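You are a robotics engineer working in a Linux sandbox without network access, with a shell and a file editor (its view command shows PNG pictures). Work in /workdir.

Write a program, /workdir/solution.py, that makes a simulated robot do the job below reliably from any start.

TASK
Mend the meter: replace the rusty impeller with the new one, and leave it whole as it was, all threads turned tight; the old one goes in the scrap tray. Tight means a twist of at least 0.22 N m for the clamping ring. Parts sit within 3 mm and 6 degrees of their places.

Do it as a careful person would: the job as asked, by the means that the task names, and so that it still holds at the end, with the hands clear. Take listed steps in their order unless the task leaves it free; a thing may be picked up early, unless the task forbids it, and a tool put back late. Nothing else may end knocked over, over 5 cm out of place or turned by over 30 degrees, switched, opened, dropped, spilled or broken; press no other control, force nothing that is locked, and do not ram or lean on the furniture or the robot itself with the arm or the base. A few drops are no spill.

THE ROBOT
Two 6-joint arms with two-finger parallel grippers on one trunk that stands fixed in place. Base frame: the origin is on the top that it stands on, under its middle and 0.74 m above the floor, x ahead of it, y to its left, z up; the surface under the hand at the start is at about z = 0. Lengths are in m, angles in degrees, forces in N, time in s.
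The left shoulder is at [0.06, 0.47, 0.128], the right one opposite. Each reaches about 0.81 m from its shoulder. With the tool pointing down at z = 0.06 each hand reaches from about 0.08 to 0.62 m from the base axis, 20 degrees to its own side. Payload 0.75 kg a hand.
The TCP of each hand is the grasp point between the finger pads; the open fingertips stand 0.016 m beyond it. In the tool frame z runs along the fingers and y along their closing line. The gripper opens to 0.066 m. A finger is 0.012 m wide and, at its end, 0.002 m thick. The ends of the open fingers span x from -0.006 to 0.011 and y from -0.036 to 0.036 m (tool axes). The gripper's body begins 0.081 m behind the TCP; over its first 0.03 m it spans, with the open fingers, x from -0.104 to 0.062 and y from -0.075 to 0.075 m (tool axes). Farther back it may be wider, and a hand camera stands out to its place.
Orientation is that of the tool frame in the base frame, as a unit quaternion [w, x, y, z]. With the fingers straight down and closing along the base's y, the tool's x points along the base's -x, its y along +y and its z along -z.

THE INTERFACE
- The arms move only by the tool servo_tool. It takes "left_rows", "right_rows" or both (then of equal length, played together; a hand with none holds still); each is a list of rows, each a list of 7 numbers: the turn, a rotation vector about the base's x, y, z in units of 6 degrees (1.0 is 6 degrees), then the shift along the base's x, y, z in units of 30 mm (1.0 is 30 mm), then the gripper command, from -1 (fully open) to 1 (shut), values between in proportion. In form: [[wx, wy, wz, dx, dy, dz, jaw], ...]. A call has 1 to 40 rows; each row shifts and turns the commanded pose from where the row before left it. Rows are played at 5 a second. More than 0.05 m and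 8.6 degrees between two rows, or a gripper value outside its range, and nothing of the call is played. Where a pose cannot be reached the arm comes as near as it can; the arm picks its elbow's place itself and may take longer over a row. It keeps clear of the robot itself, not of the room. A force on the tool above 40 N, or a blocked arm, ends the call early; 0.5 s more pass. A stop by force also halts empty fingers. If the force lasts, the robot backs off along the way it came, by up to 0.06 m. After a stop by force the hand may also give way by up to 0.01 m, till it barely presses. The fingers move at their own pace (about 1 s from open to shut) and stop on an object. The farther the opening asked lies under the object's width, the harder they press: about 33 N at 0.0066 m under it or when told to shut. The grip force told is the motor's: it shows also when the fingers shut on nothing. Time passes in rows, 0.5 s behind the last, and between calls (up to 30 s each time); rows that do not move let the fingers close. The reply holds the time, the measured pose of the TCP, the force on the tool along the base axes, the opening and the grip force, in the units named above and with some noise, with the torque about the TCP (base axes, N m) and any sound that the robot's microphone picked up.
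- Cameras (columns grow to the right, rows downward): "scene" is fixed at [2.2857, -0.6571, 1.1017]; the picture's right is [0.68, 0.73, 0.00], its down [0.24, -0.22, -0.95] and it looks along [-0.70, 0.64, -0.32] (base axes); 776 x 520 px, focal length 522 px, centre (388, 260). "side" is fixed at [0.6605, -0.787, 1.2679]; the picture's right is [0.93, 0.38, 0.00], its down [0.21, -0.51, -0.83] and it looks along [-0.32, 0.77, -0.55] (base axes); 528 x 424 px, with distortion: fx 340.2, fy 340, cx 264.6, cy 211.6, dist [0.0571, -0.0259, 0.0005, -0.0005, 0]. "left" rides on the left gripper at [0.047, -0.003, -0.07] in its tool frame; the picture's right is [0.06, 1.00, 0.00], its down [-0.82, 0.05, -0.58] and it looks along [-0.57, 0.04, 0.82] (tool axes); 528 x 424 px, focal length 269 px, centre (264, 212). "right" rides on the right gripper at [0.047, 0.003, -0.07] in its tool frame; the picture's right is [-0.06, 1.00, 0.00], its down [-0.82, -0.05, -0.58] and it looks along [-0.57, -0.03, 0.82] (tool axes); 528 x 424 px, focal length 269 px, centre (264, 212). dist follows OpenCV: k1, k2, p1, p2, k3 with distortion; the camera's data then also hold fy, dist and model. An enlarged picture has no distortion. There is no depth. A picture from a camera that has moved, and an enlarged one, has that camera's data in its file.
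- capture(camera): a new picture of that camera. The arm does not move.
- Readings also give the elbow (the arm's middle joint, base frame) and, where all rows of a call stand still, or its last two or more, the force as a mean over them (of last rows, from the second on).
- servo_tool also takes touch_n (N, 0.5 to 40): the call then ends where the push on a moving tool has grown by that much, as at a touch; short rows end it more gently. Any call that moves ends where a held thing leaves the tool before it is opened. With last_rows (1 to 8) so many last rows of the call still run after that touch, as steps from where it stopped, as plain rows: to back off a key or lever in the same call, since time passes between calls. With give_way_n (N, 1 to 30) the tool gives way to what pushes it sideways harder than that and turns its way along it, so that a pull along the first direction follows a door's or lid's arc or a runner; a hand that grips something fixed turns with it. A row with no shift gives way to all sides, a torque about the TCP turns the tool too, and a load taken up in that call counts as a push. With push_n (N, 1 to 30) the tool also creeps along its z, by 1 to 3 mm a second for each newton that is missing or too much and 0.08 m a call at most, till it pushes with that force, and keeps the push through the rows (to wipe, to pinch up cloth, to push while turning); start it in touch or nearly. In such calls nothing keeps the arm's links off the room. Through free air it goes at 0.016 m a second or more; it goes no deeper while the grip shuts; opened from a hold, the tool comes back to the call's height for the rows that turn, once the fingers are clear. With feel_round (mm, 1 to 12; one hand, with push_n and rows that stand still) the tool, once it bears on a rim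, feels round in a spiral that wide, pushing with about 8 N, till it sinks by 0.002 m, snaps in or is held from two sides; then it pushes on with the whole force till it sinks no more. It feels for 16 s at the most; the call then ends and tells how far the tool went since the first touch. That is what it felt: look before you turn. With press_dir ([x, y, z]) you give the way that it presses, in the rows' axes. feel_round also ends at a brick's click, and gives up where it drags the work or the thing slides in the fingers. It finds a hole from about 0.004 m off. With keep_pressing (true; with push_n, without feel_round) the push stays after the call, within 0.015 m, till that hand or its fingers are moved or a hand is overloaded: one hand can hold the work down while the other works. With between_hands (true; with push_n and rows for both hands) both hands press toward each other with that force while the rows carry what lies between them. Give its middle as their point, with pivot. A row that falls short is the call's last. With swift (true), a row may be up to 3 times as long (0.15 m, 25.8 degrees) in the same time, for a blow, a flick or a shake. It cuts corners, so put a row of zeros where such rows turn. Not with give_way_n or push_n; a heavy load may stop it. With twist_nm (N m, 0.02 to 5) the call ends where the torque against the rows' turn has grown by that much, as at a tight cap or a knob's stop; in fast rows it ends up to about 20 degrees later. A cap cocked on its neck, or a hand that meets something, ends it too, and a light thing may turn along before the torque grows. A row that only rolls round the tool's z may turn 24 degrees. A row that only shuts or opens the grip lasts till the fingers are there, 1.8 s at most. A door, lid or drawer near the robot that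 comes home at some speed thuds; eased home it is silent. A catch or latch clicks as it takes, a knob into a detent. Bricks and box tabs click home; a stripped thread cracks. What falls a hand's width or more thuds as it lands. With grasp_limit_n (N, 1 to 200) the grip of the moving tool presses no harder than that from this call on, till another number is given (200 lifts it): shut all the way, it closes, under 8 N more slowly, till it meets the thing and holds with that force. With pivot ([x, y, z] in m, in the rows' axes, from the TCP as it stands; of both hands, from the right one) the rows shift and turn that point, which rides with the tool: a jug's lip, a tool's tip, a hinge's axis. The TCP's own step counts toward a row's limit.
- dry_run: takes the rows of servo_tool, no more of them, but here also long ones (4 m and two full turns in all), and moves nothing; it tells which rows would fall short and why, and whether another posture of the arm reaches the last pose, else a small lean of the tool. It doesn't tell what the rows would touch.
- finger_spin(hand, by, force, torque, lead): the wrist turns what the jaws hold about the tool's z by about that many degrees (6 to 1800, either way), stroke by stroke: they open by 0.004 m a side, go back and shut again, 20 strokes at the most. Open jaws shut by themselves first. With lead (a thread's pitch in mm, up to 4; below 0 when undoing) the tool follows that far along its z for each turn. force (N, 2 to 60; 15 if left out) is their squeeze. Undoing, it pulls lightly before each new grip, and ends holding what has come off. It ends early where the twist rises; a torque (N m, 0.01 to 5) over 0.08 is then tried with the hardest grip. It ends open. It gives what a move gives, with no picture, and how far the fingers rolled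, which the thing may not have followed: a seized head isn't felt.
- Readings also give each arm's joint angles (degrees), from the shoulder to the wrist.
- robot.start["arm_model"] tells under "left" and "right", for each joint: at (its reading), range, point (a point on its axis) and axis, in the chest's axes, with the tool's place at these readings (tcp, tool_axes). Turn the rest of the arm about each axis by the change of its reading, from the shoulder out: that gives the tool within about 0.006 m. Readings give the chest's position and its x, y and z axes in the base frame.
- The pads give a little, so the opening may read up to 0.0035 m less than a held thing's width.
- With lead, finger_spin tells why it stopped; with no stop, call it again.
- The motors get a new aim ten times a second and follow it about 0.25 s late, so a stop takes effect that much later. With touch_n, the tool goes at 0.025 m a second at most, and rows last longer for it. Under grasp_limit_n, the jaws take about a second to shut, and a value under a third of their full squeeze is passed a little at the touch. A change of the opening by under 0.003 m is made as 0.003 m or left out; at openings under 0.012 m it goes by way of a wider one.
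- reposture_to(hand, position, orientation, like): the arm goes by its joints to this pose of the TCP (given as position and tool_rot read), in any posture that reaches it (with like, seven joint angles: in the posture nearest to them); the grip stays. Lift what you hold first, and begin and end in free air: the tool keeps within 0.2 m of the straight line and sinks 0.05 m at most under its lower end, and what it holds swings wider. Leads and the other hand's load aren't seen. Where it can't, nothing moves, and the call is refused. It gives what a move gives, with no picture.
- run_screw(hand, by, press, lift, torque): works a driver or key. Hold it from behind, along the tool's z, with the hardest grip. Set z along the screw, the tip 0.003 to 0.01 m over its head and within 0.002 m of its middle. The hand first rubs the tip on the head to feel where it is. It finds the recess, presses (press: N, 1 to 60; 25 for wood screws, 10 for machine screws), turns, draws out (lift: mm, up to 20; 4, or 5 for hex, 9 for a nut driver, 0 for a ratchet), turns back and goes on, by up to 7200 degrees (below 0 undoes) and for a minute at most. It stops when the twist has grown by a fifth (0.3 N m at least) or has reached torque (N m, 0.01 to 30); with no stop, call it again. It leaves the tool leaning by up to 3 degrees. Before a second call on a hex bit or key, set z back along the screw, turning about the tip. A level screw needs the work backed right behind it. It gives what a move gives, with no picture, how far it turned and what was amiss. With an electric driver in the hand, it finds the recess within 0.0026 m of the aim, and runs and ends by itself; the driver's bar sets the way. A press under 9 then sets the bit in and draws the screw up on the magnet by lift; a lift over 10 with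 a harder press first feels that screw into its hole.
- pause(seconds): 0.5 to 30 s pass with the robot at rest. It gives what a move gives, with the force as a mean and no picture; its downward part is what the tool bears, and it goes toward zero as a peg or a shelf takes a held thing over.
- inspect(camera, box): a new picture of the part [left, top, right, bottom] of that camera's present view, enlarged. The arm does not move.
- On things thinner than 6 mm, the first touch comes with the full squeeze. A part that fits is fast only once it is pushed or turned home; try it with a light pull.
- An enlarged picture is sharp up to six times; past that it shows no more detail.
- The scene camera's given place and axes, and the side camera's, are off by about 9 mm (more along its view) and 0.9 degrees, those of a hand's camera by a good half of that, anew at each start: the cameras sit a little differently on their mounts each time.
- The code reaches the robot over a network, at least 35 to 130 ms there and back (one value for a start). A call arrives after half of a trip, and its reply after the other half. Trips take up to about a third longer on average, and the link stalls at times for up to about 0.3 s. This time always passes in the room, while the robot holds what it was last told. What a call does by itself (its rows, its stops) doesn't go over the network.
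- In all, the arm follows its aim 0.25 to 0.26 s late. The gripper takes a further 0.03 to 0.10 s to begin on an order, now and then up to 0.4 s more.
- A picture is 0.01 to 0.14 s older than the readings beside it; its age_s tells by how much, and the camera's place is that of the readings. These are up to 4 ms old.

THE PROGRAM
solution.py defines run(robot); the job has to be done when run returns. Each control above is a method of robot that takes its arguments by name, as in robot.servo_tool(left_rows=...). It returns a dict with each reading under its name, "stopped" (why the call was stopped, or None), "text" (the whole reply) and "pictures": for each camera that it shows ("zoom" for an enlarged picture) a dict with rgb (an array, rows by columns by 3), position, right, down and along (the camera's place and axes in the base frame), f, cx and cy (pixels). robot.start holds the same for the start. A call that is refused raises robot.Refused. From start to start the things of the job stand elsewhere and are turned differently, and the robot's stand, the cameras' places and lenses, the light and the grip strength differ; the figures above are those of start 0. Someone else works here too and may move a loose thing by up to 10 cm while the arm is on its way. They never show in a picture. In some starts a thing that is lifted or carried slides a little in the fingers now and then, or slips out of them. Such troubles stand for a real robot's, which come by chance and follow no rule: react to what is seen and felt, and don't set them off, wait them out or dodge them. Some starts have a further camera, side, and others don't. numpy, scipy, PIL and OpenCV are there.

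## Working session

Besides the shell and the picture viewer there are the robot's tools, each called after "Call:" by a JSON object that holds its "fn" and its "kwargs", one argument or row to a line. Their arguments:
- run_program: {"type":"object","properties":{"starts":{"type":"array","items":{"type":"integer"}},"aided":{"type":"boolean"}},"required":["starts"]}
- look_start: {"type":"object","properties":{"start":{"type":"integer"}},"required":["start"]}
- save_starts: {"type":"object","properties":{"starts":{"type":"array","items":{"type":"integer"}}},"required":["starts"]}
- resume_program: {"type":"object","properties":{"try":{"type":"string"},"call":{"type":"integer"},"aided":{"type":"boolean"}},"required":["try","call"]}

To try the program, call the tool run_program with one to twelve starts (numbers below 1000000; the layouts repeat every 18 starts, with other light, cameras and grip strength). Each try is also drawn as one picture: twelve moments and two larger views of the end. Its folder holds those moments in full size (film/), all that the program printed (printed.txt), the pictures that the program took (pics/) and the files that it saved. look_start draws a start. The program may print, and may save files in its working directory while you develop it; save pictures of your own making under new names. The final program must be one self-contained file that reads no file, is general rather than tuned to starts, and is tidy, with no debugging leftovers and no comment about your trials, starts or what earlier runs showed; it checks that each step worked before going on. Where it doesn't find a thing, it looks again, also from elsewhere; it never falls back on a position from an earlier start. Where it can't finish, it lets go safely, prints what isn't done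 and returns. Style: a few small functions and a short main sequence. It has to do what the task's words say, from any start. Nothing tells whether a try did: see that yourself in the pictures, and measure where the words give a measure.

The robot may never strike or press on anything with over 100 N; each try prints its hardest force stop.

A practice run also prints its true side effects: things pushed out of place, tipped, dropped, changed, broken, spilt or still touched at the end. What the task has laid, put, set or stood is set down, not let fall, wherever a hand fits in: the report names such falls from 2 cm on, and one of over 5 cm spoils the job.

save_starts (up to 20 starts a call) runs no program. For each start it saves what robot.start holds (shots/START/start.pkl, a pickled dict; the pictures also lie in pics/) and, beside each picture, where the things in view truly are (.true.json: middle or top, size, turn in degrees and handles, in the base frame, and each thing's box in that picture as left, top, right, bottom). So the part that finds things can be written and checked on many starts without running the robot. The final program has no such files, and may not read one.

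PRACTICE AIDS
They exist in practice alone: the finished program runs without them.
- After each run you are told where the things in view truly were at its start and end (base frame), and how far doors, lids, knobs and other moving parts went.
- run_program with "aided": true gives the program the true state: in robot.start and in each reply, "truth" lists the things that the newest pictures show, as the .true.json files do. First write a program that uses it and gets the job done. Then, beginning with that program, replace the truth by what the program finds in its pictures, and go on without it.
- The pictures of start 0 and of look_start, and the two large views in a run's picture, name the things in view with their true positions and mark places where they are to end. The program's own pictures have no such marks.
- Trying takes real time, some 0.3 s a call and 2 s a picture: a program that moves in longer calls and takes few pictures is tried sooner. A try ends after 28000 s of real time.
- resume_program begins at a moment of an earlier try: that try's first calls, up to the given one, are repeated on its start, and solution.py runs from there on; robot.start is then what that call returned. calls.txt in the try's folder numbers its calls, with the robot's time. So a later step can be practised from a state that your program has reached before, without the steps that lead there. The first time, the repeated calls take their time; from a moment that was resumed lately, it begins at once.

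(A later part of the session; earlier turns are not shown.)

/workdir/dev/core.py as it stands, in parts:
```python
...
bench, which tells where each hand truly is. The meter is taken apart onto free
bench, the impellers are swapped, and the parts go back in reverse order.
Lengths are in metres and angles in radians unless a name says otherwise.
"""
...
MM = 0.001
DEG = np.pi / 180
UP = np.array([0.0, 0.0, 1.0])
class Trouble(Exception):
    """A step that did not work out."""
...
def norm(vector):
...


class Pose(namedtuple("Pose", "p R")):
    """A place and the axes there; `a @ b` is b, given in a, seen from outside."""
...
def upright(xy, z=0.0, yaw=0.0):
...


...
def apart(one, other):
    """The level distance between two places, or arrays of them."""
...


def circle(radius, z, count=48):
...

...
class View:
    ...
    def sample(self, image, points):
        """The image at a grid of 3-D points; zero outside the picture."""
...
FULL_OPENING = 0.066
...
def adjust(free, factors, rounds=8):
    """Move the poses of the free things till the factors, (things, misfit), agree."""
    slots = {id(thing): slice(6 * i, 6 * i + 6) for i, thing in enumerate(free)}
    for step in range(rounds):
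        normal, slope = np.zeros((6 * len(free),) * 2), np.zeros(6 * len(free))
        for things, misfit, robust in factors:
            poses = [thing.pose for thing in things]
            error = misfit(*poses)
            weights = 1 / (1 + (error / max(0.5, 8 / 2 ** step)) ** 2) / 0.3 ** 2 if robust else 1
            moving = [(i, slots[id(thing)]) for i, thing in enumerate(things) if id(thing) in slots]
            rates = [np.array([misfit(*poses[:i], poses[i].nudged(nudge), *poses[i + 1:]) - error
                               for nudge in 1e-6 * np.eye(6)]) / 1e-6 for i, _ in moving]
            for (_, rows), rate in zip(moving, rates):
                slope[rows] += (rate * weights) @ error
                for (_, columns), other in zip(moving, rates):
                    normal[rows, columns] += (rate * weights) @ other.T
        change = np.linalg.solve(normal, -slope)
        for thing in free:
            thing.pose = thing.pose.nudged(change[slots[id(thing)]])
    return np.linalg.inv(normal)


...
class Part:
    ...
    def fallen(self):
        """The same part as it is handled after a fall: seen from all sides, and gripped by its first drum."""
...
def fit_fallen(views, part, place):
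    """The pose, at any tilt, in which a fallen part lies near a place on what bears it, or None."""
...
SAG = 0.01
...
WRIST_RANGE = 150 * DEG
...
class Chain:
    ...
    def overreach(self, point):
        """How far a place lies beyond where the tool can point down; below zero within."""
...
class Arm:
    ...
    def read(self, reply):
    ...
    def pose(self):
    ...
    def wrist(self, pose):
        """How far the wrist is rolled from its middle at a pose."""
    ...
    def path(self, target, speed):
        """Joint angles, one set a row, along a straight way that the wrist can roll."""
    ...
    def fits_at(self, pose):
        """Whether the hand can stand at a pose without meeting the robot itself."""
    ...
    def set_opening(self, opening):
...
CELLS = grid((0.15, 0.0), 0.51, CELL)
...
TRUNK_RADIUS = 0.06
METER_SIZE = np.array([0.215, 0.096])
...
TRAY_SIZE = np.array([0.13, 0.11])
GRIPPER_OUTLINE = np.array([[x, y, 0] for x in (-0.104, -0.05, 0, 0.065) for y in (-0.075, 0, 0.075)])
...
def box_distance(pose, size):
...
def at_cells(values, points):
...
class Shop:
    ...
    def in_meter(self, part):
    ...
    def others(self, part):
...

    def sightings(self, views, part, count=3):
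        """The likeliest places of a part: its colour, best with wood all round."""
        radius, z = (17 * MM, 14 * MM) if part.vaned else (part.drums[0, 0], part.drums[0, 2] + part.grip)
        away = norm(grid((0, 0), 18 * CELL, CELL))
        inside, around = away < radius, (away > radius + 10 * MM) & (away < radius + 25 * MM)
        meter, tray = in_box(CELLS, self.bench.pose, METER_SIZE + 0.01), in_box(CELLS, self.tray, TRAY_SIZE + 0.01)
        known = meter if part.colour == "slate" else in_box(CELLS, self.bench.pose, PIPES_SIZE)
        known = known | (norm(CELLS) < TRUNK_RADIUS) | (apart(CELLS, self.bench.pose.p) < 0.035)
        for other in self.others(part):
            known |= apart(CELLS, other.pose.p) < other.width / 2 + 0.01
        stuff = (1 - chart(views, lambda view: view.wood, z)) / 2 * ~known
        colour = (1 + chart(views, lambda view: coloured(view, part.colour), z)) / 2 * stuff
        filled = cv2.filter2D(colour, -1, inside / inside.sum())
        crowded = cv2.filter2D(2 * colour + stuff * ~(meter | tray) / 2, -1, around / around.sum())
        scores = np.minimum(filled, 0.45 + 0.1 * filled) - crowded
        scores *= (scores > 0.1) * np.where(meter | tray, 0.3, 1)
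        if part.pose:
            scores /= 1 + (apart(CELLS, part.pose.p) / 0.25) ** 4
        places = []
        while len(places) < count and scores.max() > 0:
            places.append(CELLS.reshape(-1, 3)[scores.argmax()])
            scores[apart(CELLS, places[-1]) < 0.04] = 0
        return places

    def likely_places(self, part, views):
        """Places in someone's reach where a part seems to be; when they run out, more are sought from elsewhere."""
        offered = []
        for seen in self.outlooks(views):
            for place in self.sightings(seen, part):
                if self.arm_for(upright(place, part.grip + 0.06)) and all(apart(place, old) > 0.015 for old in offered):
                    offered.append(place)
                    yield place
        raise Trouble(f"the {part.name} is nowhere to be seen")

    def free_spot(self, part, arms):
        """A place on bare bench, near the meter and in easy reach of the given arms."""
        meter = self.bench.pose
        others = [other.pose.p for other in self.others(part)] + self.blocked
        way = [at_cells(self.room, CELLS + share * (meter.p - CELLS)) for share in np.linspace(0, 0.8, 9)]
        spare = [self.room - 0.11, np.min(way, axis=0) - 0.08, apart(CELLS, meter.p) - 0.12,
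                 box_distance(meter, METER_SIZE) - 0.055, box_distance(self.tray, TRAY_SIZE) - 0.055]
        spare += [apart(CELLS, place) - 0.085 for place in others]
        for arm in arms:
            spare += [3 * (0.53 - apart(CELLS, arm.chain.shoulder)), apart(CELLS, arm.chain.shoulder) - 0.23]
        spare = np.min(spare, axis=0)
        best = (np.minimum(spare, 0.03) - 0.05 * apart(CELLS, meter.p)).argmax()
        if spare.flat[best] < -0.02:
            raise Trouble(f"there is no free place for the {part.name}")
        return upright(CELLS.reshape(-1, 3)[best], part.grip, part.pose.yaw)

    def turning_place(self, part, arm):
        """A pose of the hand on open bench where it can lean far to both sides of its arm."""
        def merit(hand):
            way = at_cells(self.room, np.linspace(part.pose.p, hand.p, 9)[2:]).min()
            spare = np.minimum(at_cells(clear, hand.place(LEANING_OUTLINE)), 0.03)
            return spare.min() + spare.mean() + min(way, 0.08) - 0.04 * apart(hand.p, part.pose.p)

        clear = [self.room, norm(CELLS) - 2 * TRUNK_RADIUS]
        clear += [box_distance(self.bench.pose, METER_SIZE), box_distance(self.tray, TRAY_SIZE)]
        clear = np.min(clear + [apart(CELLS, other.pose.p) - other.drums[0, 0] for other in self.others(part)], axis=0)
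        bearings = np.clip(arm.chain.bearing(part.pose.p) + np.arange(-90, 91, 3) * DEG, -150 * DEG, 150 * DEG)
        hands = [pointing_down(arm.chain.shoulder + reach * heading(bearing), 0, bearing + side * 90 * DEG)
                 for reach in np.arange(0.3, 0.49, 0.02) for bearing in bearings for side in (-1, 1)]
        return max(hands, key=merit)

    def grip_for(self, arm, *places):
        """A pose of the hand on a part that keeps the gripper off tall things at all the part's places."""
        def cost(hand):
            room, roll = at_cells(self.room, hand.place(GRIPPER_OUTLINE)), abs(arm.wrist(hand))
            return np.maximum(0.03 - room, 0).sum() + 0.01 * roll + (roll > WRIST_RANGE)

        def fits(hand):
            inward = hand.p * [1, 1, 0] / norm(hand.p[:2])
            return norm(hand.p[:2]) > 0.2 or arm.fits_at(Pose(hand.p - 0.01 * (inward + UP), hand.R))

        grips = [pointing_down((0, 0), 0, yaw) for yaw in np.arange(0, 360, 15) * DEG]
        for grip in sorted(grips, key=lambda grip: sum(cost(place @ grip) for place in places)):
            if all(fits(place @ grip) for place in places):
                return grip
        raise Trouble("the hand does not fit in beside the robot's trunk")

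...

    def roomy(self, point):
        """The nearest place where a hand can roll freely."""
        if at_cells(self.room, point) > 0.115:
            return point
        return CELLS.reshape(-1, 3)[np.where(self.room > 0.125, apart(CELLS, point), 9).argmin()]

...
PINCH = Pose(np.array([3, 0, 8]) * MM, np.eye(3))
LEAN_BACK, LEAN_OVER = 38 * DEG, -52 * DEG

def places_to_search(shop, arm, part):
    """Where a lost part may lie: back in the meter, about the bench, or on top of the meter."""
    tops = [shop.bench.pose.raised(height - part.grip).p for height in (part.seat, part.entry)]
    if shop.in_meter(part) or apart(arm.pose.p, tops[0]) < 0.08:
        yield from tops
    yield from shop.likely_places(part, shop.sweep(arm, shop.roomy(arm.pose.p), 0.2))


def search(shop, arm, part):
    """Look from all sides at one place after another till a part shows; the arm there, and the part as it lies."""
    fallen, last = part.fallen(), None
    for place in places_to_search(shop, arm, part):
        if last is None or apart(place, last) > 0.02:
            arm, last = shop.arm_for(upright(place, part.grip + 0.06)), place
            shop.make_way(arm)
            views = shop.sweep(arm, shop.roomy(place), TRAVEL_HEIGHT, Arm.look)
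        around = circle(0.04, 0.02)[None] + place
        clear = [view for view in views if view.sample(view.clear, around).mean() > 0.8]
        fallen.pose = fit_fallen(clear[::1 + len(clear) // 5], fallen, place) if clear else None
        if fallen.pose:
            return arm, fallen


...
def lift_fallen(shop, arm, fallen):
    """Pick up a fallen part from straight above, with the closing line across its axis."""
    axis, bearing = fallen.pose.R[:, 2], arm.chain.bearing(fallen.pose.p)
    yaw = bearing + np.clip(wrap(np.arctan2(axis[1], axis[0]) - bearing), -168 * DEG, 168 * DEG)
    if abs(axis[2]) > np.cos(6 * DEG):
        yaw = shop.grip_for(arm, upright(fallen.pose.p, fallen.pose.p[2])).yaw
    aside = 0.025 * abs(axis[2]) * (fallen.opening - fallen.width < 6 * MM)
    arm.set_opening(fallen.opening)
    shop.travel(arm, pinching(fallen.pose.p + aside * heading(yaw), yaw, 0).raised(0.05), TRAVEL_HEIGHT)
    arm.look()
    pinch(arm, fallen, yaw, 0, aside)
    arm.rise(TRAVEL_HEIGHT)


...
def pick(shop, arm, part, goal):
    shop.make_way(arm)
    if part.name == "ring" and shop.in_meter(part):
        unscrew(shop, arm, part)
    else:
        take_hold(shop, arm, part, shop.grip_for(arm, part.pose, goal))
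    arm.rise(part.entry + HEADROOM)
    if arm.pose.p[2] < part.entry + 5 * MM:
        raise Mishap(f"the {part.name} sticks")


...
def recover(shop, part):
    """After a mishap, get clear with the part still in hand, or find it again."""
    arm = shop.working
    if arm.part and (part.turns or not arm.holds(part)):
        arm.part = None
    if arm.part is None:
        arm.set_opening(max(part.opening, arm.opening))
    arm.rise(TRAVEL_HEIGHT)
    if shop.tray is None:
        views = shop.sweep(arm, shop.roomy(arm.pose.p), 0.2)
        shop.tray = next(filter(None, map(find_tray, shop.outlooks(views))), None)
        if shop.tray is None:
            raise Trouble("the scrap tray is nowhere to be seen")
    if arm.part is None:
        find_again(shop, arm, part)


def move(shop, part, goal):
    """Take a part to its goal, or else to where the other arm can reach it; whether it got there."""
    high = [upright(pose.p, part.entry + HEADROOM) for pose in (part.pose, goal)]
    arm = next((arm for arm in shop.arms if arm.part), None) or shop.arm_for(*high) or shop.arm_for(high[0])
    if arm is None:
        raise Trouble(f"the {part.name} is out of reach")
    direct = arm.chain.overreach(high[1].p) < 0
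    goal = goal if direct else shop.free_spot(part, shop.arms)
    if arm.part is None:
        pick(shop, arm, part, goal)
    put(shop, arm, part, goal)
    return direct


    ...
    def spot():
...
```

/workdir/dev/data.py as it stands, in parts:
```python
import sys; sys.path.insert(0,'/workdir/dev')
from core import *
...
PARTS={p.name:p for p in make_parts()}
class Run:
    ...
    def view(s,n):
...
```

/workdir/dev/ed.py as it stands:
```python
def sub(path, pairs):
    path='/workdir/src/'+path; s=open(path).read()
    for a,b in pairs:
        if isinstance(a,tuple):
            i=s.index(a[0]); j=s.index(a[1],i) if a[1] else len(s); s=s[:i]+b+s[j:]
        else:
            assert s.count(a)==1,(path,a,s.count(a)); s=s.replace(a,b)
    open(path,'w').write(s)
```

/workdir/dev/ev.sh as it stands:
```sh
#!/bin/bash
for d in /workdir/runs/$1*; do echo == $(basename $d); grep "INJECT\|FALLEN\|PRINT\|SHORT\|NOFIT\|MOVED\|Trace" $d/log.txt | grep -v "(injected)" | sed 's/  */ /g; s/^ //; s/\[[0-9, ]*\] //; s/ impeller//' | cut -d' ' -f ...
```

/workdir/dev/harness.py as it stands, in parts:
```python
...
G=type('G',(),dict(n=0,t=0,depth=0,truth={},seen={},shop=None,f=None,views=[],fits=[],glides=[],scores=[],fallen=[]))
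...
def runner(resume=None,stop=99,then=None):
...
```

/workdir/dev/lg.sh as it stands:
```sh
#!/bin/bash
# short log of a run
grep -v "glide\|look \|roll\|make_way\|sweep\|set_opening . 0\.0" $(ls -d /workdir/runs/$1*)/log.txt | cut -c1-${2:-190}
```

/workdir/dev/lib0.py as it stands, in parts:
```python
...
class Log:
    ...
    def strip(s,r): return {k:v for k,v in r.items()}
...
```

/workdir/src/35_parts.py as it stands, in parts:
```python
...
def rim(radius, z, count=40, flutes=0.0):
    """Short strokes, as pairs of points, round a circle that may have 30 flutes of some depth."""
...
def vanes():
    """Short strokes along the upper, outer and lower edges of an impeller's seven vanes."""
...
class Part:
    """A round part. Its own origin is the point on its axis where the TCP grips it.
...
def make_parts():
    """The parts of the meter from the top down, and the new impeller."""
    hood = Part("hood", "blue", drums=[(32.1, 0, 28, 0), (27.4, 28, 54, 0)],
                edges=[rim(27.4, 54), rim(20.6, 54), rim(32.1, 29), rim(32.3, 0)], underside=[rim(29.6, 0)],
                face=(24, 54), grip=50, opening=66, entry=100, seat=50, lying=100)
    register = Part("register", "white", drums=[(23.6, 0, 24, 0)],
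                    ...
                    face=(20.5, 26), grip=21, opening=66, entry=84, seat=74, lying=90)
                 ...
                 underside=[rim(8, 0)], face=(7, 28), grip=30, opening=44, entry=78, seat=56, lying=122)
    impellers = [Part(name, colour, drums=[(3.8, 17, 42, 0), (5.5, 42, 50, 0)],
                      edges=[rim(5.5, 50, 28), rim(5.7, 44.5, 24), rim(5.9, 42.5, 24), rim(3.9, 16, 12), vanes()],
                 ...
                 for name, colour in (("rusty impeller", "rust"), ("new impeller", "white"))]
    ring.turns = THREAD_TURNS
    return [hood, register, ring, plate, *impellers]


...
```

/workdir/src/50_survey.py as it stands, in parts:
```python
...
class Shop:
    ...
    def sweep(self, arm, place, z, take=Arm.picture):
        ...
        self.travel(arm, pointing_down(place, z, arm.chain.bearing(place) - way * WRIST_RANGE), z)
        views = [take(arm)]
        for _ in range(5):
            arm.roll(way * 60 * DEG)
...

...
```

```bash
cd /workdir/dev; python3 - <<'E'
from ed import sub
sub('50_survey.py',[
("        scores *= (scores > 0.1) * np.where(meter | tray, 0.3, 1)\n","        scores *= (scores > 0.1) * np.where(meter | tray, 0.3, 1) * (norm(CELLS) > TRUNK_RADIUS + radius)\n"),
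("if self.arm_for(upright(place, part.grip + 0.06)) and all(apart(place, old) > 0.015 for old in offered):","if self.picker(part, place) and all(apart(place, old) > 0.015 for old in offered):"),
("    def sightings(self",'''    def clearance(self, part):
        """How far each cell is from everything but a given part."""
        clear = [self.room, box_distance(self.bench.pose, METER_SIZE), box_distance(self.tray, TRAY_SIZE)]
        return np.min(clear + [apart(CELLS, other.pose.p) - other.drums[0, 0] for other in self.others(part)], axis=0)

    def sightings(self'''),
(("        clear = [self.room, norm(CELLS) - 2","        bearings ="),"        clear = np.minimum(self.clearance(part), norm(CELLS) - 2 * TRUNK_RADIUS)\n"),
(("        for arm in arms:\n            spare","        if spare.flat"),'''        reach = np.array([apart(CELLS, arm.chain.shoulder) for arm in arms])
        spare = np.min([*spare, *(3 * (0.53 - reach)), *(reach - 0.23)], axis=0)
        effort = 0.05 * apart(CELLS, meter.p) + 0.2 * np.maximum(reach.max(axis=0) - 0.46, 0)
        best = (np.minimum(spare, 0.03) - effort).argmax()
'''),
(("    def grip_for(","    def roomy("),'''    def grip_for(self, arm, part, *places):
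        """A pose of the hand on a part: the fingers off its neighbours, the gripper off tall things at all places."""
        def cost(grip):
            hands = [place @ grip for place in places]
            rolls = abs(np.array([arm.wrist(hand) for hand in hands]))
            room = at_cells(self.room, np.array([hand.place(GRIPPER_OUTLINE) for hand in hands]))
            crowding = np.maximum(0.01 - at_cells(clear, hands[0].place(fingers)), 0).sum() * (not self.in_meter(part))
            return np.maximum(0.03 - room, 0).sum() + 3 * crowding + (0.01 * rolls + (rolls > WRIST_RANGE)).sum()

        def fits(hand):
            inward = hand.p * [1, 1, 0] / norm(hand.p[:2])
            return norm(hand.p[:2]) > 0.2 or arm.fits_at(Pose(hand.p - 0.01 * (inward + UP), hand.R))

        clear = self.clearance(part)
        fingers = [[0, side * (part.opening / 2 + out), 0] for side in (-1, 1) for out in (5 * MM, 20 * MM)]
        for grip in sorted((pointing_down((0, 0), 0, yaw) for yaw in np.arange(0, 360, 15) * DEG), key=cost):
            if all(fits(place @ grip) for place in places):
                return grip
        raise Trouble("the hand does not fit in beside the robot's trunk")

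    def arm_for(self, *poses, margin=0.012):
        """The arm that reaches all the poses best, or None."""
        arm = min(self.arms, key=lambda arm: max(arm.chain.overreach(pose.p) for pose in poses))
        return arm if max(arm.chain.overreach(pose.p) for pose in poses) < -margin else None

    def picker(self, part, place):
        """The arm that can pick a part up at a place, if only at full stretch, or None."""
        return self.arm_for(upright(place, part.grip), margin=0)

''')])
sub('65_fallen.py',[
(('''    """Where a lost part may lie''',"    yield from shop.likely"),'''    """Where a lost part may lie: back in the meter, on top of it or of its pipes, or about the bench."""
    tops = [[0, 0, part.seat - part.grip], [0, 0, part.entry - part.grip], *PIPE_TOPS]
    if shop.in_meter(part) or apart(arm.pose.p, shop.bench.pose.p) < 0.1:
        yield from shop.bench.pose.place(tops)
'''),
("LEAN_BACK, LEAN_OVER =","PIPE_TOPS = [[-0.065, 0, 0.045], [0.065, 0, 0.045]]\nLEAN_BACK, LEAN_OVER ="),
('''apart(place, last) > 0.02:
            arm, last = shop.arm_for(upright(place, part.grip + 0.06)), place''','''apart(place, last) > (0.07 if place[2] else 0.02):
            arm, last = shop.picker(part, place), place'''),
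("shop.grip_for(arm, upright(","shop.grip_for(arm, fallen, upright(")])
sub('70_main.py',[("shop.grip_for(arm, part.pose, goal)","shop.grip_for(arm, part, part.pose, goal)"),
("or shop.arm_for(high[0])","or shop.picker(part, part.pose.p)")])
E
cd ..; python3 dev/build.py; cat > dev/t5.py <<'E'
import sys; sys.path.insert(0,'/workdir/dev')
from data import *
import core
S=[]; bf=core.best_fit
def b(*a): r=bf(*a); S.append(r); return r
core.best_fit=b
k=0
for d in sys.argv[1:]:
    r=Run(os.path.basename(d)); meter=Pose(*r.d['meter']); done=set()
    for c in r.d['fallen']:
        if apart(c['place'],meter.p)>.005 or c['part'] in done or c['result']: continue
        done.add(c['part']); ns=list(r.views); i=ns.index(c['ns'][0])
        ns=[n for n in ns if abs(n-c['ns'][0])<=10 and n<=c['ns'][-1]+4 and apart(r.views[n]['pose'][0],meter.p)<.08][-6:]
        views=[r.view(n) for n in ns]; p=PARTS[c['part']].fallen()
        for place in meter.place(PIPE_TOPS):
            around=circle(0.04,0.02)[None]+place
            vs=[v for v in views if v.sample(v.clear,around).mean()>.8]; vs=vs[::1+len(vs)//5]
            S.clear(); pose=core.fit_fallen(vs,p,place) if vs else None
            print(r.name,c['part'],len(views),len(vs),[(round(float(s),2),round(q.tilt/DEG)) for s,q in S[-3:]],pose and (pose.p,round(pose.tilt/DEG)),c['truth'] and c['truth']['centre'],flush=True)
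E
(timeout 550 python3 dev/t5.py runs/053_start43[1248] > my/a.txt &  timeout 550 python3 dev/t5.py runs/053_start439 runs/050_start42[1345] > my/b.txt; wait); cat my/a.txt my/b.txt
```

```text
053_start432 register 6 2 [(0.26, 63), (0.24, 59), (0.14, 96)] None [0.279, -0.151, 0.013]
053_start432 register 6 2 [(0.14, 99), (0.23, 55), (0.22, 55)] None [0.279, -0.151, 0.013]
053_start432 ring 6 3 [(0.1, 99), (0.17, 68), (0.12, 102)] None [0.357, -0.103, 0.008]
053_start432 ring 6 3 [(0.15, 81), (0.18, 120), (0.13, 76)] None [0.357, -0.103, 0.008]
053_start434 hood 6 4 [(0.09, 83), (0.08, 80), (0.06, 157)] None [0.298, 0.085, 0.033]
053_start434 hood 6 4 [(0.08, 80), (0.11, 84), (0.04, 166)] None [0.298, 0.085, 0.033]
053_start434 ring 6 3 [(0.1, 90), (0.09, 96), (0.14, 70)] None [0.198, 0.068, 0.058]
053_start434 ring 6 4 [(0.26, 60), (0.36, 162), (0.58, 1)] (array([0.198 , 0.0685, 0.0568]), 1) [0.198, 0.068, 0.058]
053_start438 plate 6 1 [(0.22, 139), (0.37, 128), (0.37, 128)] None [0.352, 0.222, 0.017]
053_start438 plate 6 1 [(0.27, 97), (0.35, 128), (0.35, 128)] None [0.352, 0.222, 0.017]
053_start438 rusty impeller 6 0 [] None [0.053, 0.207, 0.029]
053_start438 rusty impeller 6 0 [] None [0.053, 0.207, 0.029]
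053_start439 register 6 2 [(0.28, 61), (0.14, 63), (0.13, 98)] None [0.28, -0.345, 0.013]
053_start439 register 6 2 [(0.14, 67), (0.18, 76), (0.17, 71)] None [0.28, -0.345, 0.013]
053_start439 rusty impeller 6 1 [(0.21, 49), (0.22, 132), (0.22, 131)] (array([ 0.2453, -0.0682,  0.0574]), 131) [0.358, -0.133, 0.014]
053_start439 rusty impeller 6 2 [(0.15, 113), (0.14, 91), (0.1, 158)] None [0.358, -0.133, 0.014]
053_start439 new impeller 6 0 [] None [0.194, -0.15, 0.013]
053_start439 new impeller 6 0 [] None [0.194, -0.15, 0.013]
050_start421 plate 6 1 [(0.09, 129), (0.1, 132), (0.1, 132)] None [0.175, -0.137, 0.017]
050_start421 plate 6 1 [(0.14, 103), (0.09, 118), (0.1, 91)] None [0.175, -0.137, 0.017]
050_start421 rusty impeller 6 1 [(0.2, 135), (0.2, 135), (0.22, 88)] (array([ 0.2648, -0.0729,  0.0668]), 88) [0.224, 0.126, 0.013]
050_start421 rusty impeller 6 1 [(0.11, 100), (0.05, 163), (0.17, 90)] None [0.224, 0.126, 0.013]
050_start423 hood 6 3 [(0.05, 105), (0.05, 83), (0.1, 76)] None [0.322, -0.005, 0.033]
050_start423 hood 6 3 [(0.06, 13), (0.09, 66), (0.06, 171)] None [0.322, -0.005, 0.033]
050_start424 register 6 4 [(0.13, 82), (0.07, 106), (0.13, 78)] None [0.29, 0.208, 0.024]
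050_start424 register 6 3 [(0.1, 89), (0.1, 89), (0.03, 169)] None [0.29, 0.208, 0.024]
050_start425 hood 6 3 [(0.09, 77), (0.13, 102), (0.15, 85)] None [0.407, -0.214, 0.027]
050_start425 hood 6 3 [(0.1, 63), (0.11, 118), (0.06, 174)] None [0.407, -0.214, 0.027]
050_start425 rusty impeller 6 0 [] None [0.224, 0.049, 0.013]
050_start425 rusty impeller 6 0 [] None [0.224, 0.049, 0.013]
050_start425 ring 6 3 [(0.19, 50), (0.18, 50), (0.16, 46)] None [0.054, -0.212, 0.008]
050_start425 ring 6 3 [(0.17, 66), (0.16, 84), (0.18, 97)] None [0.054, -0.212, 0.008]
```

```bash
cd /workdir/dev; python3 - <<'E'
from ed import sub
sub('65_fallen.py',[("[0, 0, part.entry - part.grip], *PIPE_TOPS]",'''[0, 0, part.entry - part.grip]]
    tops += PIPE_TOPS if part.name in ("ring", "register") else []''')])
sub('50_survey.py',[('''        views = [take(arm)]
''','''        if arm.part is None:
            arm.set_opening(FULL_OPENING)
        views = [take(arm)]
''')])
E
cat >> faults.py <<'E'
def after_drop(resume,call,name,stop=99):
    """resume just after a drop in the step that began at the checkpoint"""
    realbring=core.bring; first=[True]
    def bring(shop,part,goal):
        if first:
            first.clear(); G.n=call
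            for a in shop.arms:
                a.read(a.robot.start); a.command=pointing_down(a.told.p,a.told.p[2]+SAG,a.told.yaw); a.lag=np.zeros(6)
                if a.name==name: shop.working=a; a.jaw=1.0; a.part=part
            part.turns=0; core.recover(shop,part)
        realbring(shop,part,goal)
    core.bring=bring
    return runner(resume,stop)
E
cd ..; python3 dev/build.py; grep -A3 "INJECT ring" runs/053_start434/log.txt | cut -c1-150;  grep "pick.*ring" runs/053_start434/log.txt; cat > solution.py <<'E'
import sys; sys.path.insert(0,'/workdir/dev')
from faults import *
run=after_drop('053_start434/ck2',261,'left',3)
E
```

```text
 259  427.0      #### INJECT ring
 261  431.5      XX Mishap the held thing left the tool (injected)
 261  431.5   PRINT Trying again: the held thing left the tool (injected)
 261  431.5   recover ring
 205  311.6   pick left ring ([105. 168.  19.] y135 t0.0)
```

Call:
{"fn": "resume_program", "kwargs": {
  "try": "053_start434",
  "call": 261,
  "aided": true
}}

```text
start 434: the program ran to its end; ended at 528 s after 49 calls; force stops 0; side effects: none; picture: runs/054_start434/film.png
truly, at the start (base frame, m): new impeller middle [0.15, -0.16, 0.025], turned 50.0 degrees; meter register middle [0.244, 0.032, 0.087], turned 135.0 degrees; meter hood middle [0.244, 0.032, 0.077], turned 135.0 degrees; scrap top [0.151, -0.028, 0.004], turned 135.0 degrees; scrap tray middle [0.151, -0.028, 0.015], turned 135.0 degrees; water meter leaflet middle [-0.114, -0.154, 0.133], turned 141.0 degrees
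truly, at the end (base frame, m): new impeller middle [0.15, -0.16, 0.025], turned 50.0 degrees; sealing plate middle [0.244, 0.032, 0.07], turned 135.0 degrees; meter register middle [0.27, 0.195, 0.013], turned 135.0 degrees; clamping ring middle [0.104, 0.169, 0.008], turned 174.0 degrees; meter hood middle [0.364, 0.124, 0.027], turned -122.0 degrees; scrap top [0.151, -0.028, 0.004], turned 135.0 degrees
The meter is mended.
```

```bash
cd /workdir; dev/lg.sh 054 170; dev/ev.sh 053_start431 | head -12;  dev/ev.sh 053_start438 | head -14
```

```text
 205    0.0  CKPT 2 205
 205    0.0  lay_aside ring
 261    0.0   recover ring
 263  434.1    find_again left ring
 263  434.1     search left ring
 276  449.8      NOFALLEN ring [266, 270, 274] [243.7  32.   58. ] [0.24 0.19 0.19] TRUE [0.198, 0.068, 0.058] tilt 0
 276  449.8      NOFALLEN ring [266, 270, 274] [243.7  32.   84. ] [0.14 0.08 0.18] TRUE [0.198, 0.068, 0.058] tilt 0
 276  449.8      NOFALLEN ring [268, 270] [289.5 -14.1  45. ] [0.12 0.19 0.18] TRUE [0.198, 0.068, 0.058] tilt 0
 276  449.8      FALLEN ring [266, 268, 274, 276] [197.9  78.1  45. ] [0.31 0.36 0.59] TRUE [0.198, 0.068, 0.058] tilt 0 err [-0.   0.4 -0.5] tilt 1 foot 49
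 276  449.8   pick left ring ([105. 168.  19.] y135 t0.0)
 277  449.8    take_hold left ring ([0. 0. 0.] y165 t180.0)
 280  485.9     FIT ring pic 280 [0.58 0.58] step [0.2 0.2 0.  0.  0.  0. ] err [ 0.4  0.4 -0.5] tilt 0.0/0 yaw 135/-165.0
 284  490.1     FIT ring pic 284 [0.5 0.5] step [-0.1  0.   0.   0.   0.   0. ] err [ 0.2  0.4 -0.5] tilt 0.0/0 yaw 135/-165.0
 289  497.1       set_opening l 0 p[198.1  68.   67.8] wr11 F[-1.5  1.   5.6] T0.0 w56.8
 291  499.2   put left ring ([105. 168.  19.] y135 t0.0)
 291  499.2    lower left ([105. 168.  19.] y113 t0.0)
 294  501.6     FIT ring pic 294 [0.49 0.49 0.49 0.49] step [-0.  -0.2  0.4  0.   0.   0. ] err [ 0.8 -0.3 -1.3] tilt 0.1/0 yaw -82/173.0
 296  505.5     FIT ring pic 296 [0.46 0.46 0.46 0.46] step [-0.1 -0.3 -0.3  0.   0.   0. ] err [ 1.1 -0.9 -0.6] tilt 0.4/0 yaw -82/173.0
 301  513.3       push l 3 p[105.2 167.9  18. ] wr0 F[-0.3  0.8  3.2] T0.0 w56.8
 301  513.3    let_go left 0.045
 304  517.0    confirm left ring ([105. 168.  19.] y135 t0.0)
 305  517.0     FIT ring pic 305 [0.5 0.5 0.5 0.5] step [0.3 0.7 0.  0.  0.  0. ] err [ 1.4 -0.6  0. ] tilt 0.0/0 yaw 113/174.0
 305  517.0  PRINT The meter is mended.
 305  517.0  withdraw
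 310  528.4  END cpu 120 rss 471
== 053_start431
141 #### INJECT ring
159 FALLEN ring [110.7 245.1 58. ] [0.33 0.38 0.58] TRUE [0.11, 0.244, 0.071] tilt 0 err [ 0.5 0.9 -0.4] tilt 1 foot 62
170 PRINT Trying again: stopped in row 3 (left hand): the held thing left the tool
185 FALLEN ring [110.7 245.1 58. ] [0.25 0.38 0.58] TRUE [0.11, 0.244, 0.071] tilt 0 err [ 0.4 1.1 -0.6] tilt 1 foot 62
287 #### INJECT new
296 ** MOVED new [0.255, 0.152, 0.025] [0.254, 0.143, 0.025] 21.0 16.0
319 FALLEN new [258. 144. 0.] [0.13 0.15 0.45] TRUE [0.254, 0.143, 0.025] tilt 0 err [0.8 2.8 0.2] tilt 1 foot -1
370 #### INJECT plate
401 FALLEN plate [-129. 144. 0.] [0.45 0.37 0.55] TRUE [-0.131, 0.144, 0.014] tilt 0 err [ 2.9 -0. -0.9] tilt 1 foot -1
592 PRINT The meter is mended.
== 053_start438
170 #### INJECT plate
187 NOFALLEN plate [241.8 46.8 56. ] [0.29 0.29 0.25] TRUE [0.352, 0.222, 0.017] tilt 122
187 NOFALLEN plate [241.8 46.8 78. ] [0.29 0.28 0.29] TRUE [0.352, 0.222, 0.017] tilt 122
212 FALLEN plate [351. 225. 0.] [0.52 0.52 0.52] TRUE [0.352, 0.222, 0.017] tilt 122 err [-4.9 -4.6 -1.1] tilt 123 foot -0
223 PRINT Trying again: stopped in row 2 (left hand): the held thing left the tool
239 NOFALLEN plate [241.8 46.8 56. ] [0.3 0.29 0.25] TRUE [0.398, 0.256, 0.017] tilt 122
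239 NOFALLEN plate [241.8 46.8 78. ] [0.29 0.27 0.29] TRUE [0.398, 0.256, 0.017] tilt 122
264 NOFALLEN plate [ 69. 186. 0.] [0.05 0.06 0.17] TRUE [0.398, 0.256, 0.017] tilt 122
281 NOFALLEN plate [-30. -69. 0.] [0.24 0.2 0.11] TRUE [0.398, 0.256, 0.017] tilt 122
311 FALLEN plate [390. 252. 0.] [0.54 0.53 0.53] TRUE [0.398, 0.256, 0.017] tilt 122 err [-4.9 -3.8 -1.5] tilt 124 foot -1
398 #### INJECT rusty
416 NOFALLEN rusty [241.8 46.8 28. ] [0.1 0.11 0.11] TRUE [0.053, 0.207, 0.029] tilt 0
416 NOFALLEN rusty [241.8 46.8 66. ] [0.08 0.08 0.07] TRUE [0.053, 0.207, 0.029] tilt 0
```

```bash
cd /workdir; python3 dev/build.py sol; awk 'length>120{print FILENAME": "FNR": "length}' src/*.py; python3 -m pyflakes solution.py 2>&1 | head; python3 - <<'E'
import ast,re,collections
s=open('/workdir/solution.py').read(); t=ast.parse(s)
words=collections.Counter(re.findall(r'[A-Za-z_]\w*',s))
names=set()
for n in ast.walk(t):
    if isinstance(n,(ast.FunctionDef,ast.ClassDef)): names.add(n.name)
    if isinstance(n,ast.Name) and isinstance(n.ctx,ast.Store): names.add(n.id)
    if isinstance(n,ast.Attribute) and isinstance(n.ctx,ast.Store): names.add(n.attr)
print([n for n in names if words[n]<2])
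print(sorted([(n.end_lineno-n.lineno+1,n.name) for n in ast.walk(t) if isinstance(n,ast.FunctionDef)])[-12:])
print(len(s.split('\n')))
E
cat dev/build.py; grep -n "\.before\|adjust(" src/*.py | head; sed -n '/^def plan/,$p' src/70_main.py
```

```text
src/35_parts.py: 104: 121
python3.13: No module named pyflakes
['__matmul__']
[(18, 'match_grain'), (18, 'play'), (19, 'grip_for'), (19, 'screw_on'), (19, 'take_hold'), (20, 'adjust'), (20, 'find_bolts'), (22, 'make_parts'), (23, 'sightings'), (24, 'measure_meter'), (26, 'calibrate_mount'), (26, 'lower')]
1583
import glob,sys
src=''.join(open(f).read() for f in sorted(glob.glob('/workdir/src/*.py')))
open('/workdir/dev/core.py','w').write(src.rstrip()+'\n')
if 'sol' in sys.argv: open('/workdir/solution.py','w').write(src.rstrip()+'\n')
src/30_bench.py:96:def adjust(free, factors, rounds=8):
src/40_arm.py:132:            adjust([view], factors + [near(view, np.repeat([4 * MM, 1.5 * DEG], 3))])
src/50_survey.py:254:    adjust(sweeps[0] + sweeps[1], factors)
src/50_survey.py:274:        adjust(close[-1:], links)
src/50_survey.py:281:    adjust(views + close + [bench], factors + bolts + [near(bench, [0.05, 0.05, 1e-5, 1e-5, 1e-5, 0.3])])
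def plan(shop):
    *cover, rusty, new = shop.parts
    steps = [(lay_aside, part) for part in cover] + [(scrap, rusty)]
    return steps + [(refit, part) for part in [new] + cover[::-1]]


def run(robot):
    shop = Shop(robot)
    steps = plan(shop)
    try:
        survey(shop)
        while steps:
            action, part = steps[0]
            action(shop, part)
            steps.pop(0)
        print("The meter is mended.")
    except Trouble as trouble:
        print(f"Stopped: {trouble}. Not done:", ", ".join(f"{action.__name__} {part.name}" for action, part in steps))
    withdraw(shop)
```

```bash
cd /workdir/dev; python3 - <<'E'
from ed import sub
sub('30_bench.py',[("    return np.linalg.inv(normal)\n",""),("def adjust(free, factors, rounds=8):","def adjust(free, factors):"),("for step in range(rounds):","for step in range(8):")])
sub('35_parts.py',[(("    impellers = [Part(","    ring.turns ="),'''    shaft = [[[*spot[:2], z], [*spot[:2], z + 1]] for spot in circle(3.9, 0, 6) for z in (22, 30)]
    impellers = [Part(name, colour, drums=[(3.8, 17, 42, 0), (5.5, 42, 50, 0)],
                      edges=[rim(5.5, 50, 28), rim(5.7, 44.5, 24), rim(5.9, 42.5, 24), rim(3.9, 16, 12), vanes()],
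                      underside=[shaft], face=(3, 50), grip=52, opening=32, entry=66, seat=28, lying=107, spokes=7)
                 for name, colour in (("rusty impeller", "rust"), ("new impeller", "white"))]
''')])
sub('70_main.py',[('''        print(f"Stopped: {trouble}. Not done:", ", ".join(f"{action.__name__} {part.name}" for action, part in steps))''','''        undone = [f"{action.__name__.replace('_', ' ')} the {part.name}" for action, part in steps]
        print(f"Stopped: {trouble}. Still to do: {', '.join(undone)}.")'''),
('''def plan(shop):
''','''def plan(shop):
    """The steps of the job in their order, each an action and a part."""
''')])
sub('10_geometry.py',[('''bench, the impellers are swapped, and the parts go back in reverse order.
''','''bench, the impellers are swapped, and the parts go back in reverse order. A part
that has been moved or has slipped is sought again and, if need be, stood up.
''')])
s=open('build.py').read()
s=s.replace("src=''.join(open(f).read() for","src='\\n\\n\\n'.join(open(f).read().strip('\\n') for")
open('build.py','w').write(s)
E
cd ..; python3 dev/build.py; awk 'length>120' dev/core.py; grep -n "^# ---" dev/core.py; cp dev/wrapper.py solution.py; rm -rf runs/00* runs/01*; df -h /workdir | tail -1; cat dev/sm.py
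```

```text
31:# ------------------------------------------------------------------ geometry
106:# ------------------------------------------------------------------ pictures
163:# ------------------------------------------------ the fingers in their camera
234:# ----------------------------------------------------- the bench and its grain
392:# ------------------------------------------------------------------ the parts
593:# ------------------------------------------------------------------- the arms
840:# ------------------------------------------------------- what is where on the bench
1141:# -------------------------------------------------------- picking and placing
1265:# ----------------------------------------------------- the ring and the hood
1356:# ------------------------------------------------- parts that are lost or fallen
1458:# -------------------------------------------------------------------- the job
/dev/vda        252G   40G   42G  49% /
import sys,re,glob,os,numpy as np
for d in sorted(sum([glob.glob(f'/workdir/runs/{a}*') for a in sys.argv[1:]],[])):
    L=open(d+'/log.txt').read().split('\n'); print('==',os.path.basename(d),L[-2:][0].split('END')[-1]); step=''; tw=[]; slides=0; insettle=False; fz=0
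    for i,l in enumerate(L):
        w=l.split()
        if len(w)>3 and w[2] in('lay_aside','scrap','refit'): step=' '.join(w[2:4])
        m=re.search(r'F\[ *(\S+) +(\S+) +(\S+) *\] T(\S+)',l)
        if m:
            if 'roll' in l and step=='refit ring': tw.append(float(m[4]))
            if step!='refit hood': fz=max(fz,abs(float(m[3])))
        if ' settle ' in l: insettle=True
        elif insettle and re.search('let_go|screw_on|snap_on|XX',l): insettle=False
        elif insettle and ' push ' in l: print('   slide',step,l[:4])
        show=re.search(r'XX|\*\*|NOFIT|Error|Traceback',l) or ('!!' in l and not re.search('heard (snap|pop)|torque grew',l))
        m=re.search(r' FIT .*? \[([^]]*)\] step \[([^]]*)\]',l)
        if m:
            s=np.array(m[2].split(),float); sc=max(map(float,m[1].split()))
            if np.linalg.norm(s[:3]*[1,1,.6 if "plate" in l else 1])>(4 if len(m[1].split())>2 else 9) or np.linalg.norm(s[3:5])>3 or sc<.36: show=True
        if show: print('  ',step,'|',re.sub(' +',' ',l)[:170])
    print('   twist',tw and (float(np.median(tw[:3])),tw[-1]),'maxFz',fz,'unlocated',sum('UNLOC' in l for l in L))
```

Call:
{"fn": "run_program", "kwargs": {
  "starts": [167,168,169,170,171,172,173,174,175,176,177,178],
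  "aided": true
}}

```text
start 167: the program ran to its end; ended at 862 s after 552 calls; force stops 0; side effects: none; picture: runs/055_start167/film.png
truly, at the start (base frame, m): new impeller middle [0.067, -0.067, 0.025], turned 90.0 degrees; meter register middle [0.173, -0.103, 0.087], turned 45.0 degrees; meter hood middle [0.173, -0.103, 0.077], turned 45.0 degrees; scrap top [0.113, 0.156, 0.004], turned 45.0 degrees
truly, at the end (base frame, m): new impeller middle [0.174, -0.101, 0.053], turned 77.0 degrees; meter register middle [0.173, -0.102, 0.087], turned 47.0 degrees; meter hood middle [0.173, -0.103, 0.077], turned 47.0 degrees; rusty impeller middle [0.115, 0.156, 0.029], turned 45.0 degrees; scrap top [0.113, 0.156, 0.004], turned 45.0 degrees
Trying again: the new impeller does not go into its seat
Trying again: the new impeller does not go into its seat
The meter is mended.

start 168: the program ran to its end; ended at 696 s after 444 calls; force stops 0; side effects: none; picture: runs/055_start168/film.png
truly, at the start (base frame, m): new impeller middle [0.124, -0.029, 0.025], turned 13.0 degrees; meter register middle [0.245, 0.05, 0.087], turned 90.0 degrees; meter hood middle [0.245, 0.05, 0.077], turned 90.0 degrees; scrap top [0.02, 0.19, 0.004], turned 90.0 degrees; scrap tray middle [0.02, 0.19, 0.015], turned 90.0 degrees
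truly, at the end (base frame, m): meter register middle [0.245, 0.05, 0.087], turned 88.0 degrees; meter hood middle [0.245, 0.05, 0.077], turned 89.0 degrees; rusty impeller middle [0.012, 0.195, 0.029], turned 90.0 degrees; scrap top [0.02, 0.19, 0.004], turned 90.0 degrees
The meter is mended.

start 169: the program ran to its end; ended at 696 s after 452 calls; force stops 0; side effects: none; picture: runs/055_start169/film.png
truly, at the start (base frame, m): new impeller middle [0.141, -0.071, 0.025], turned 142.0 degrees; meter register middle [0.245, 0.0, 0.087], turned 90.0 degrees; meter hood middle [0.245, 0.0, 0.077], turned 90.0 degrees; scrap top [0.02, 0.14, 0.004], turned 90.0 degrees; scrap tray middle [0.02, 0.14, 0.015], turned 90.0 degrees
truly, at the end (base frame, m): new impeller middle [0.245, 0.001, 0.053], turned 140.0 degrees; meter register middle [0.246, 0.001, 0.087], turned 91.0 degrees; meter hood middle [0.245, 0.0, 0.077], turned 91.0 degrees; rusty impeller middle [0.013, 0.139, 0.029], turned 90.0 degrees; scrap top [0.02, 0.14, 0.004], turned 90.0 degrees
The meter is mended.

start 170: the program ran to its end; ended at 714 s after 438 calls; force stops 0; side effects: none; picture: runs/055_start170/film.png
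truly, at the start (base frame, m): new impeller middle [0.146, -0.039, 0.025], turned -76.0 degrees; meter register middle [0.18, -0.244, 0.087], turned -45.0 degrees; meter hood middle [0.18, -0.244, 0.077], turned -45.0 degrees; scrap top [0.438, -0.184, 0.004], turned -45.0 degrees
truly, at the end (base frame, m): new impeller middle [0.181, -0.245, 0.053], turned -75.0 degrees; meter register middle [0.181, -0.245, 0.087], turned -43.0 degrees; meter hood middle [0.18, -0.244, 0.077], turned -45.0 degrees; rusty impeller middle [0.445, -0.185, 0.029], turned -46.0 degrees; scrap top [0.438, -0.184, 0.004], turned -45.0 degrees; scrap tray middle [0.438, -0.184, 0.015], turned -45.0 degrees
The meter is mended.

start 171: the program ran to its end; ended at 768 s after 500 calls; force stops 0; side effects: none; picture: runs/055_start171/film.png
truly, at the start (base frame, m): new impeller middle [0.025, -0.224, 0.025], turned -89.0 degrees; meter register middle [0.245, 0.0, 0.087], turned 90.0 degrees; meter hood middle [0.245, 0.0, 0.077], turned 90.0 degrees; scrap top [0.02, 0.14, 0.004], turned 90.0 degrees; scrap tray middle [0.02, 0.14, 0.015], turned 90.0 degrees
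truly, at the end (base frame, m): new impeller middle [0.246, -0.001, 0.053], turned -91.0 degrees; meter register middle [0.245, 0.0, 0.087], turned 88.0 degrees; meter hood middle [0.245, 0.0, 0.077], turned 89.0 degrees; rusty impeller middle [0.014, 0.143, 0.029], turned 90.0 degrees; scrap top [0.02, 0.14, 0.004], turned 90.0 degrees
Trying again: the new impeller is not where it was
The meter is mended.

start 172: the program ran to its end; ended at 678 s after 441 calls; force stops 0; side effects: none; picture: runs/055_start172/film.png
truly, at the start (base frame, m): new impeller middle [0.366, 0.036, 0.025], turned -153.0 degrees; meter register middle [0.245, 0.05, 0.087], turned 90.0 degrees; meter hood middle [0.245, 0.05, 0.077], turned 90.0 degrees; scrap top [0.02, 0.19, 0.004], turned 90.0 degrees; scrap tray middle [0.02, 0.19, 0.015], turned 90.0 degrees
truly, at the end (base frame, m): new impeller middle [0.245, 0.05, 0.053], turned -155.0 degrees; meter register middle [0.245, 0.049, 0.087], turned 87.0 degrees; meter hood middle [0.245, 0.05, 0.077], turned 89.0 degrees; rusty impeller middle [0.011, 0.19, 0.029], turned 90.0 degrees; scrap top [0.02, 0.19, 0.004], turned 90.0 degrees
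The meter is mended.

start 173: the program ran to its end; ended at 781 s after 515 calls; force stops 0; side effects: none; picture: runs/055_start173/film.png
truly, at the start (base frame, m): new impeller middle [0.117, 0.008, 0.025], turned 20.0 degrees; meter register middle [0.173, -0.103, 0.087], turned 45.0 degrees; meter hood middle [0.173, -0.103, 0.077], turned 45.0 degrees; scrap top [0.113, 0.156, 0.004], turned 45.0 degrees; scrap tray middle [0.113, 0.156, 0.015], turned 45.0 degrees
truly, at the end (base frame, m): new impeller middle [0.173, -0.102, 0.053], turned 20.0 degrees; meter register middle [0.173, -0.102, 0.087], turned 46.0 degrees; meter hood middle [0.173, -0.103, 0.077], turned 46.0 degrees; rusty impeller middle [0.115, 0.152, 0.029], turned 45.0 degrees; scrap top [0.113, 0.156, 0.004], turned 45.0 degrees
The meter is mended.

start 174: the program ran to its end; ended at 699 s after 450 calls; force stops 0; side effects: none; picture: runs/055_start174/film.png
truly, at the start (base frame, m): new impeller middle [0.126, -0.04, 0.025], turned 89.0 degrees; meter register middle [0.18, -0.244, 0.087], turned -45.0 degrees; meter hood middle [0.18, -0.244, 0.077], turned -45.0 degrees; scrap top [0.438, -0.184, 0.004], turned -45.0 degrees; scrap tray middle [0.438, -0.184, 0.015], turned -45.0 degrees
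truly, at the end (base frame, m): new impeller middle [0.18, -0.244, 0.053], turned 89.0 degrees; meter register middle [0.18, -0.244, 0.087], turned -45.0 degrees; meter hood middle [0.18, -0.244, 0.077], turned -44.0 degrees; rusty impeller middle [0.442, -0.182, 0.029], turned -44.0 degrees; scrap top [0.438, -0.184, 0.004], turned -45.0 degrees; scrap tray middle [0.438, -0.184, 0.015], turned -45.0 degrees
The meter is mended.

start 175: the program ran to its end; ended at 714 s after 443 calls; force stops 0; side effects: none; picture: runs/055_start175/film.png
truly, at the start (base frame, m): new impeller middle [0.31, 0.193, 0.025], turned -112.0 degrees; meter register middle [0.18, 0.244, 0.087], turned -135.0 degrees; meter hood middle [0.18, 0.244, 0.077], turned -135.0 degrees; scrap top [0.24, -0.014, 0.004], turned -135.0 degrees
truly, at the end (base frame, m): new impeller middle [0.18, 0.242, 0.053], turned -112.0 degrees; meter register middle [0.18, 0.243, 0.087], turned -132.0 degrees; meter hood middle [0.18, 0.244, 0.077], turned -135.0 degrees; rusty impeller middle [0.241, -0.014, 0.029], turned -136.0 degrees; scrap top [0.24, -0.014, 0.004], turned -135.0 degrees
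The meter is mended.

start 176: the program ran to its end; ended at 978 s after 588 calls; force stops 0; side effects: none; picture: runs/055_start176/film.png
truly, at the start (base frame, m): new impeller middle [0.136, -0.109, 0.025], turned -7.0 degrees; meter register middle [0.11, -0.244, 0.087], turned -45.0 degrees; meter hood middle [0.11, -0.244, 0.077], turned -45.0 degrees; scrap top [0.368, -0.184, 0.004], turned -45.0 degrees; scrap tray middle [0.368, -0.184, 0.015], turned -45.0 degrees
truly, at the end (base frame, m): new impeller middle [0.11, -0.244, 0.053], turned -6.0 degrees; meter register middle [0.11, -0.244, 0.087], turned -59.0 degrees; meter hood middle [0.11, -0.244, 0.077], turned -45.0 degrees; rusty impeller middle [0.368, -0.183, 0.029], turned -45.0 degrees; scrap top [0.368, -0.184, 0.004], turned -45.0 degrees; scrap tray middle [0.368, -0.184, 0.015], turned -45.0 degrees
Trying again: stopped in row 6 (right hand): the held thing left the tool
Trying again: the register has been turned
The meter is mended.

start 177: the program ran to its end; ended at 808 s after 505 calls; force stops 0; side effects: none; picture: runs/055_start177/film.png
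truly, at the start (base frame, m): new impeller middle [0.095, 0.03, 0.025], turned -147.0 degrees; meter register middle [0.245, 0.0, 0.087], turned 90.0 degrees; meter hood middle [0.245, 0.0, 0.077], turned 90.0 degrees; scrap top [0.02, 0.14, 0.004], turned 90.0 degrees; scrap tray middle [0.02, 0.14, 0.015], turned 90.0 degrees
truly, at the end (base frame, m): new impeller middle [0.245, 0.0, 0.053], turned -139.0 degrees; meter register middle [0.246, 0.0, 0.087], turned 91.0 degrees; meter hood middle [0.245, 0.0, 0.077], turned 91.0 degrees; rusty impeller middle [0.014, 0.141, 0.029], turned 90.0 degrees; scrap top [0.02, 0.14, 0.004], turned 90.0 degrees
Trying again: the new impeller is not where it was
The meter is mended.

start 178: the program ran to its end; ended at 789 s after 495 calls; force stops 0; side effects: none; picture: runs/055_start178/film.png
truly, at the start (base frame, m): new impeller middle [0.039, -0.191, 0.025], turned 97.0 degrees; meter register middle [0.245, 0.0, 0.087], turned 90.0 degrees; meter hood middle [0.245, 0.0, 0.077], turned 90.0 degrees; scrap top [0.02, 0.14, 0.004], turned 90.0 degrees; scrap tray middle [0.02, 0.14, 0.015], turned 90.0 degrees
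truly, at the end (base frame, m): new impeller middle [0.246, 0.001, 0.053], turned 82.0 degrees; meter register middle [0.245, -0.001, 0.087], turned 88.0 degrees; meter hood middle [0.245, 0.0, 0.077], turned 89.0 degrees; rusty impeller middle [0.011, 0.144, 0.029], turned 90.0 degrees; scrap top [0.02, 0.14, 0.004], turned 90.0 degrees
Trying again: the new impeller is not where it was
The meter is mended.
```

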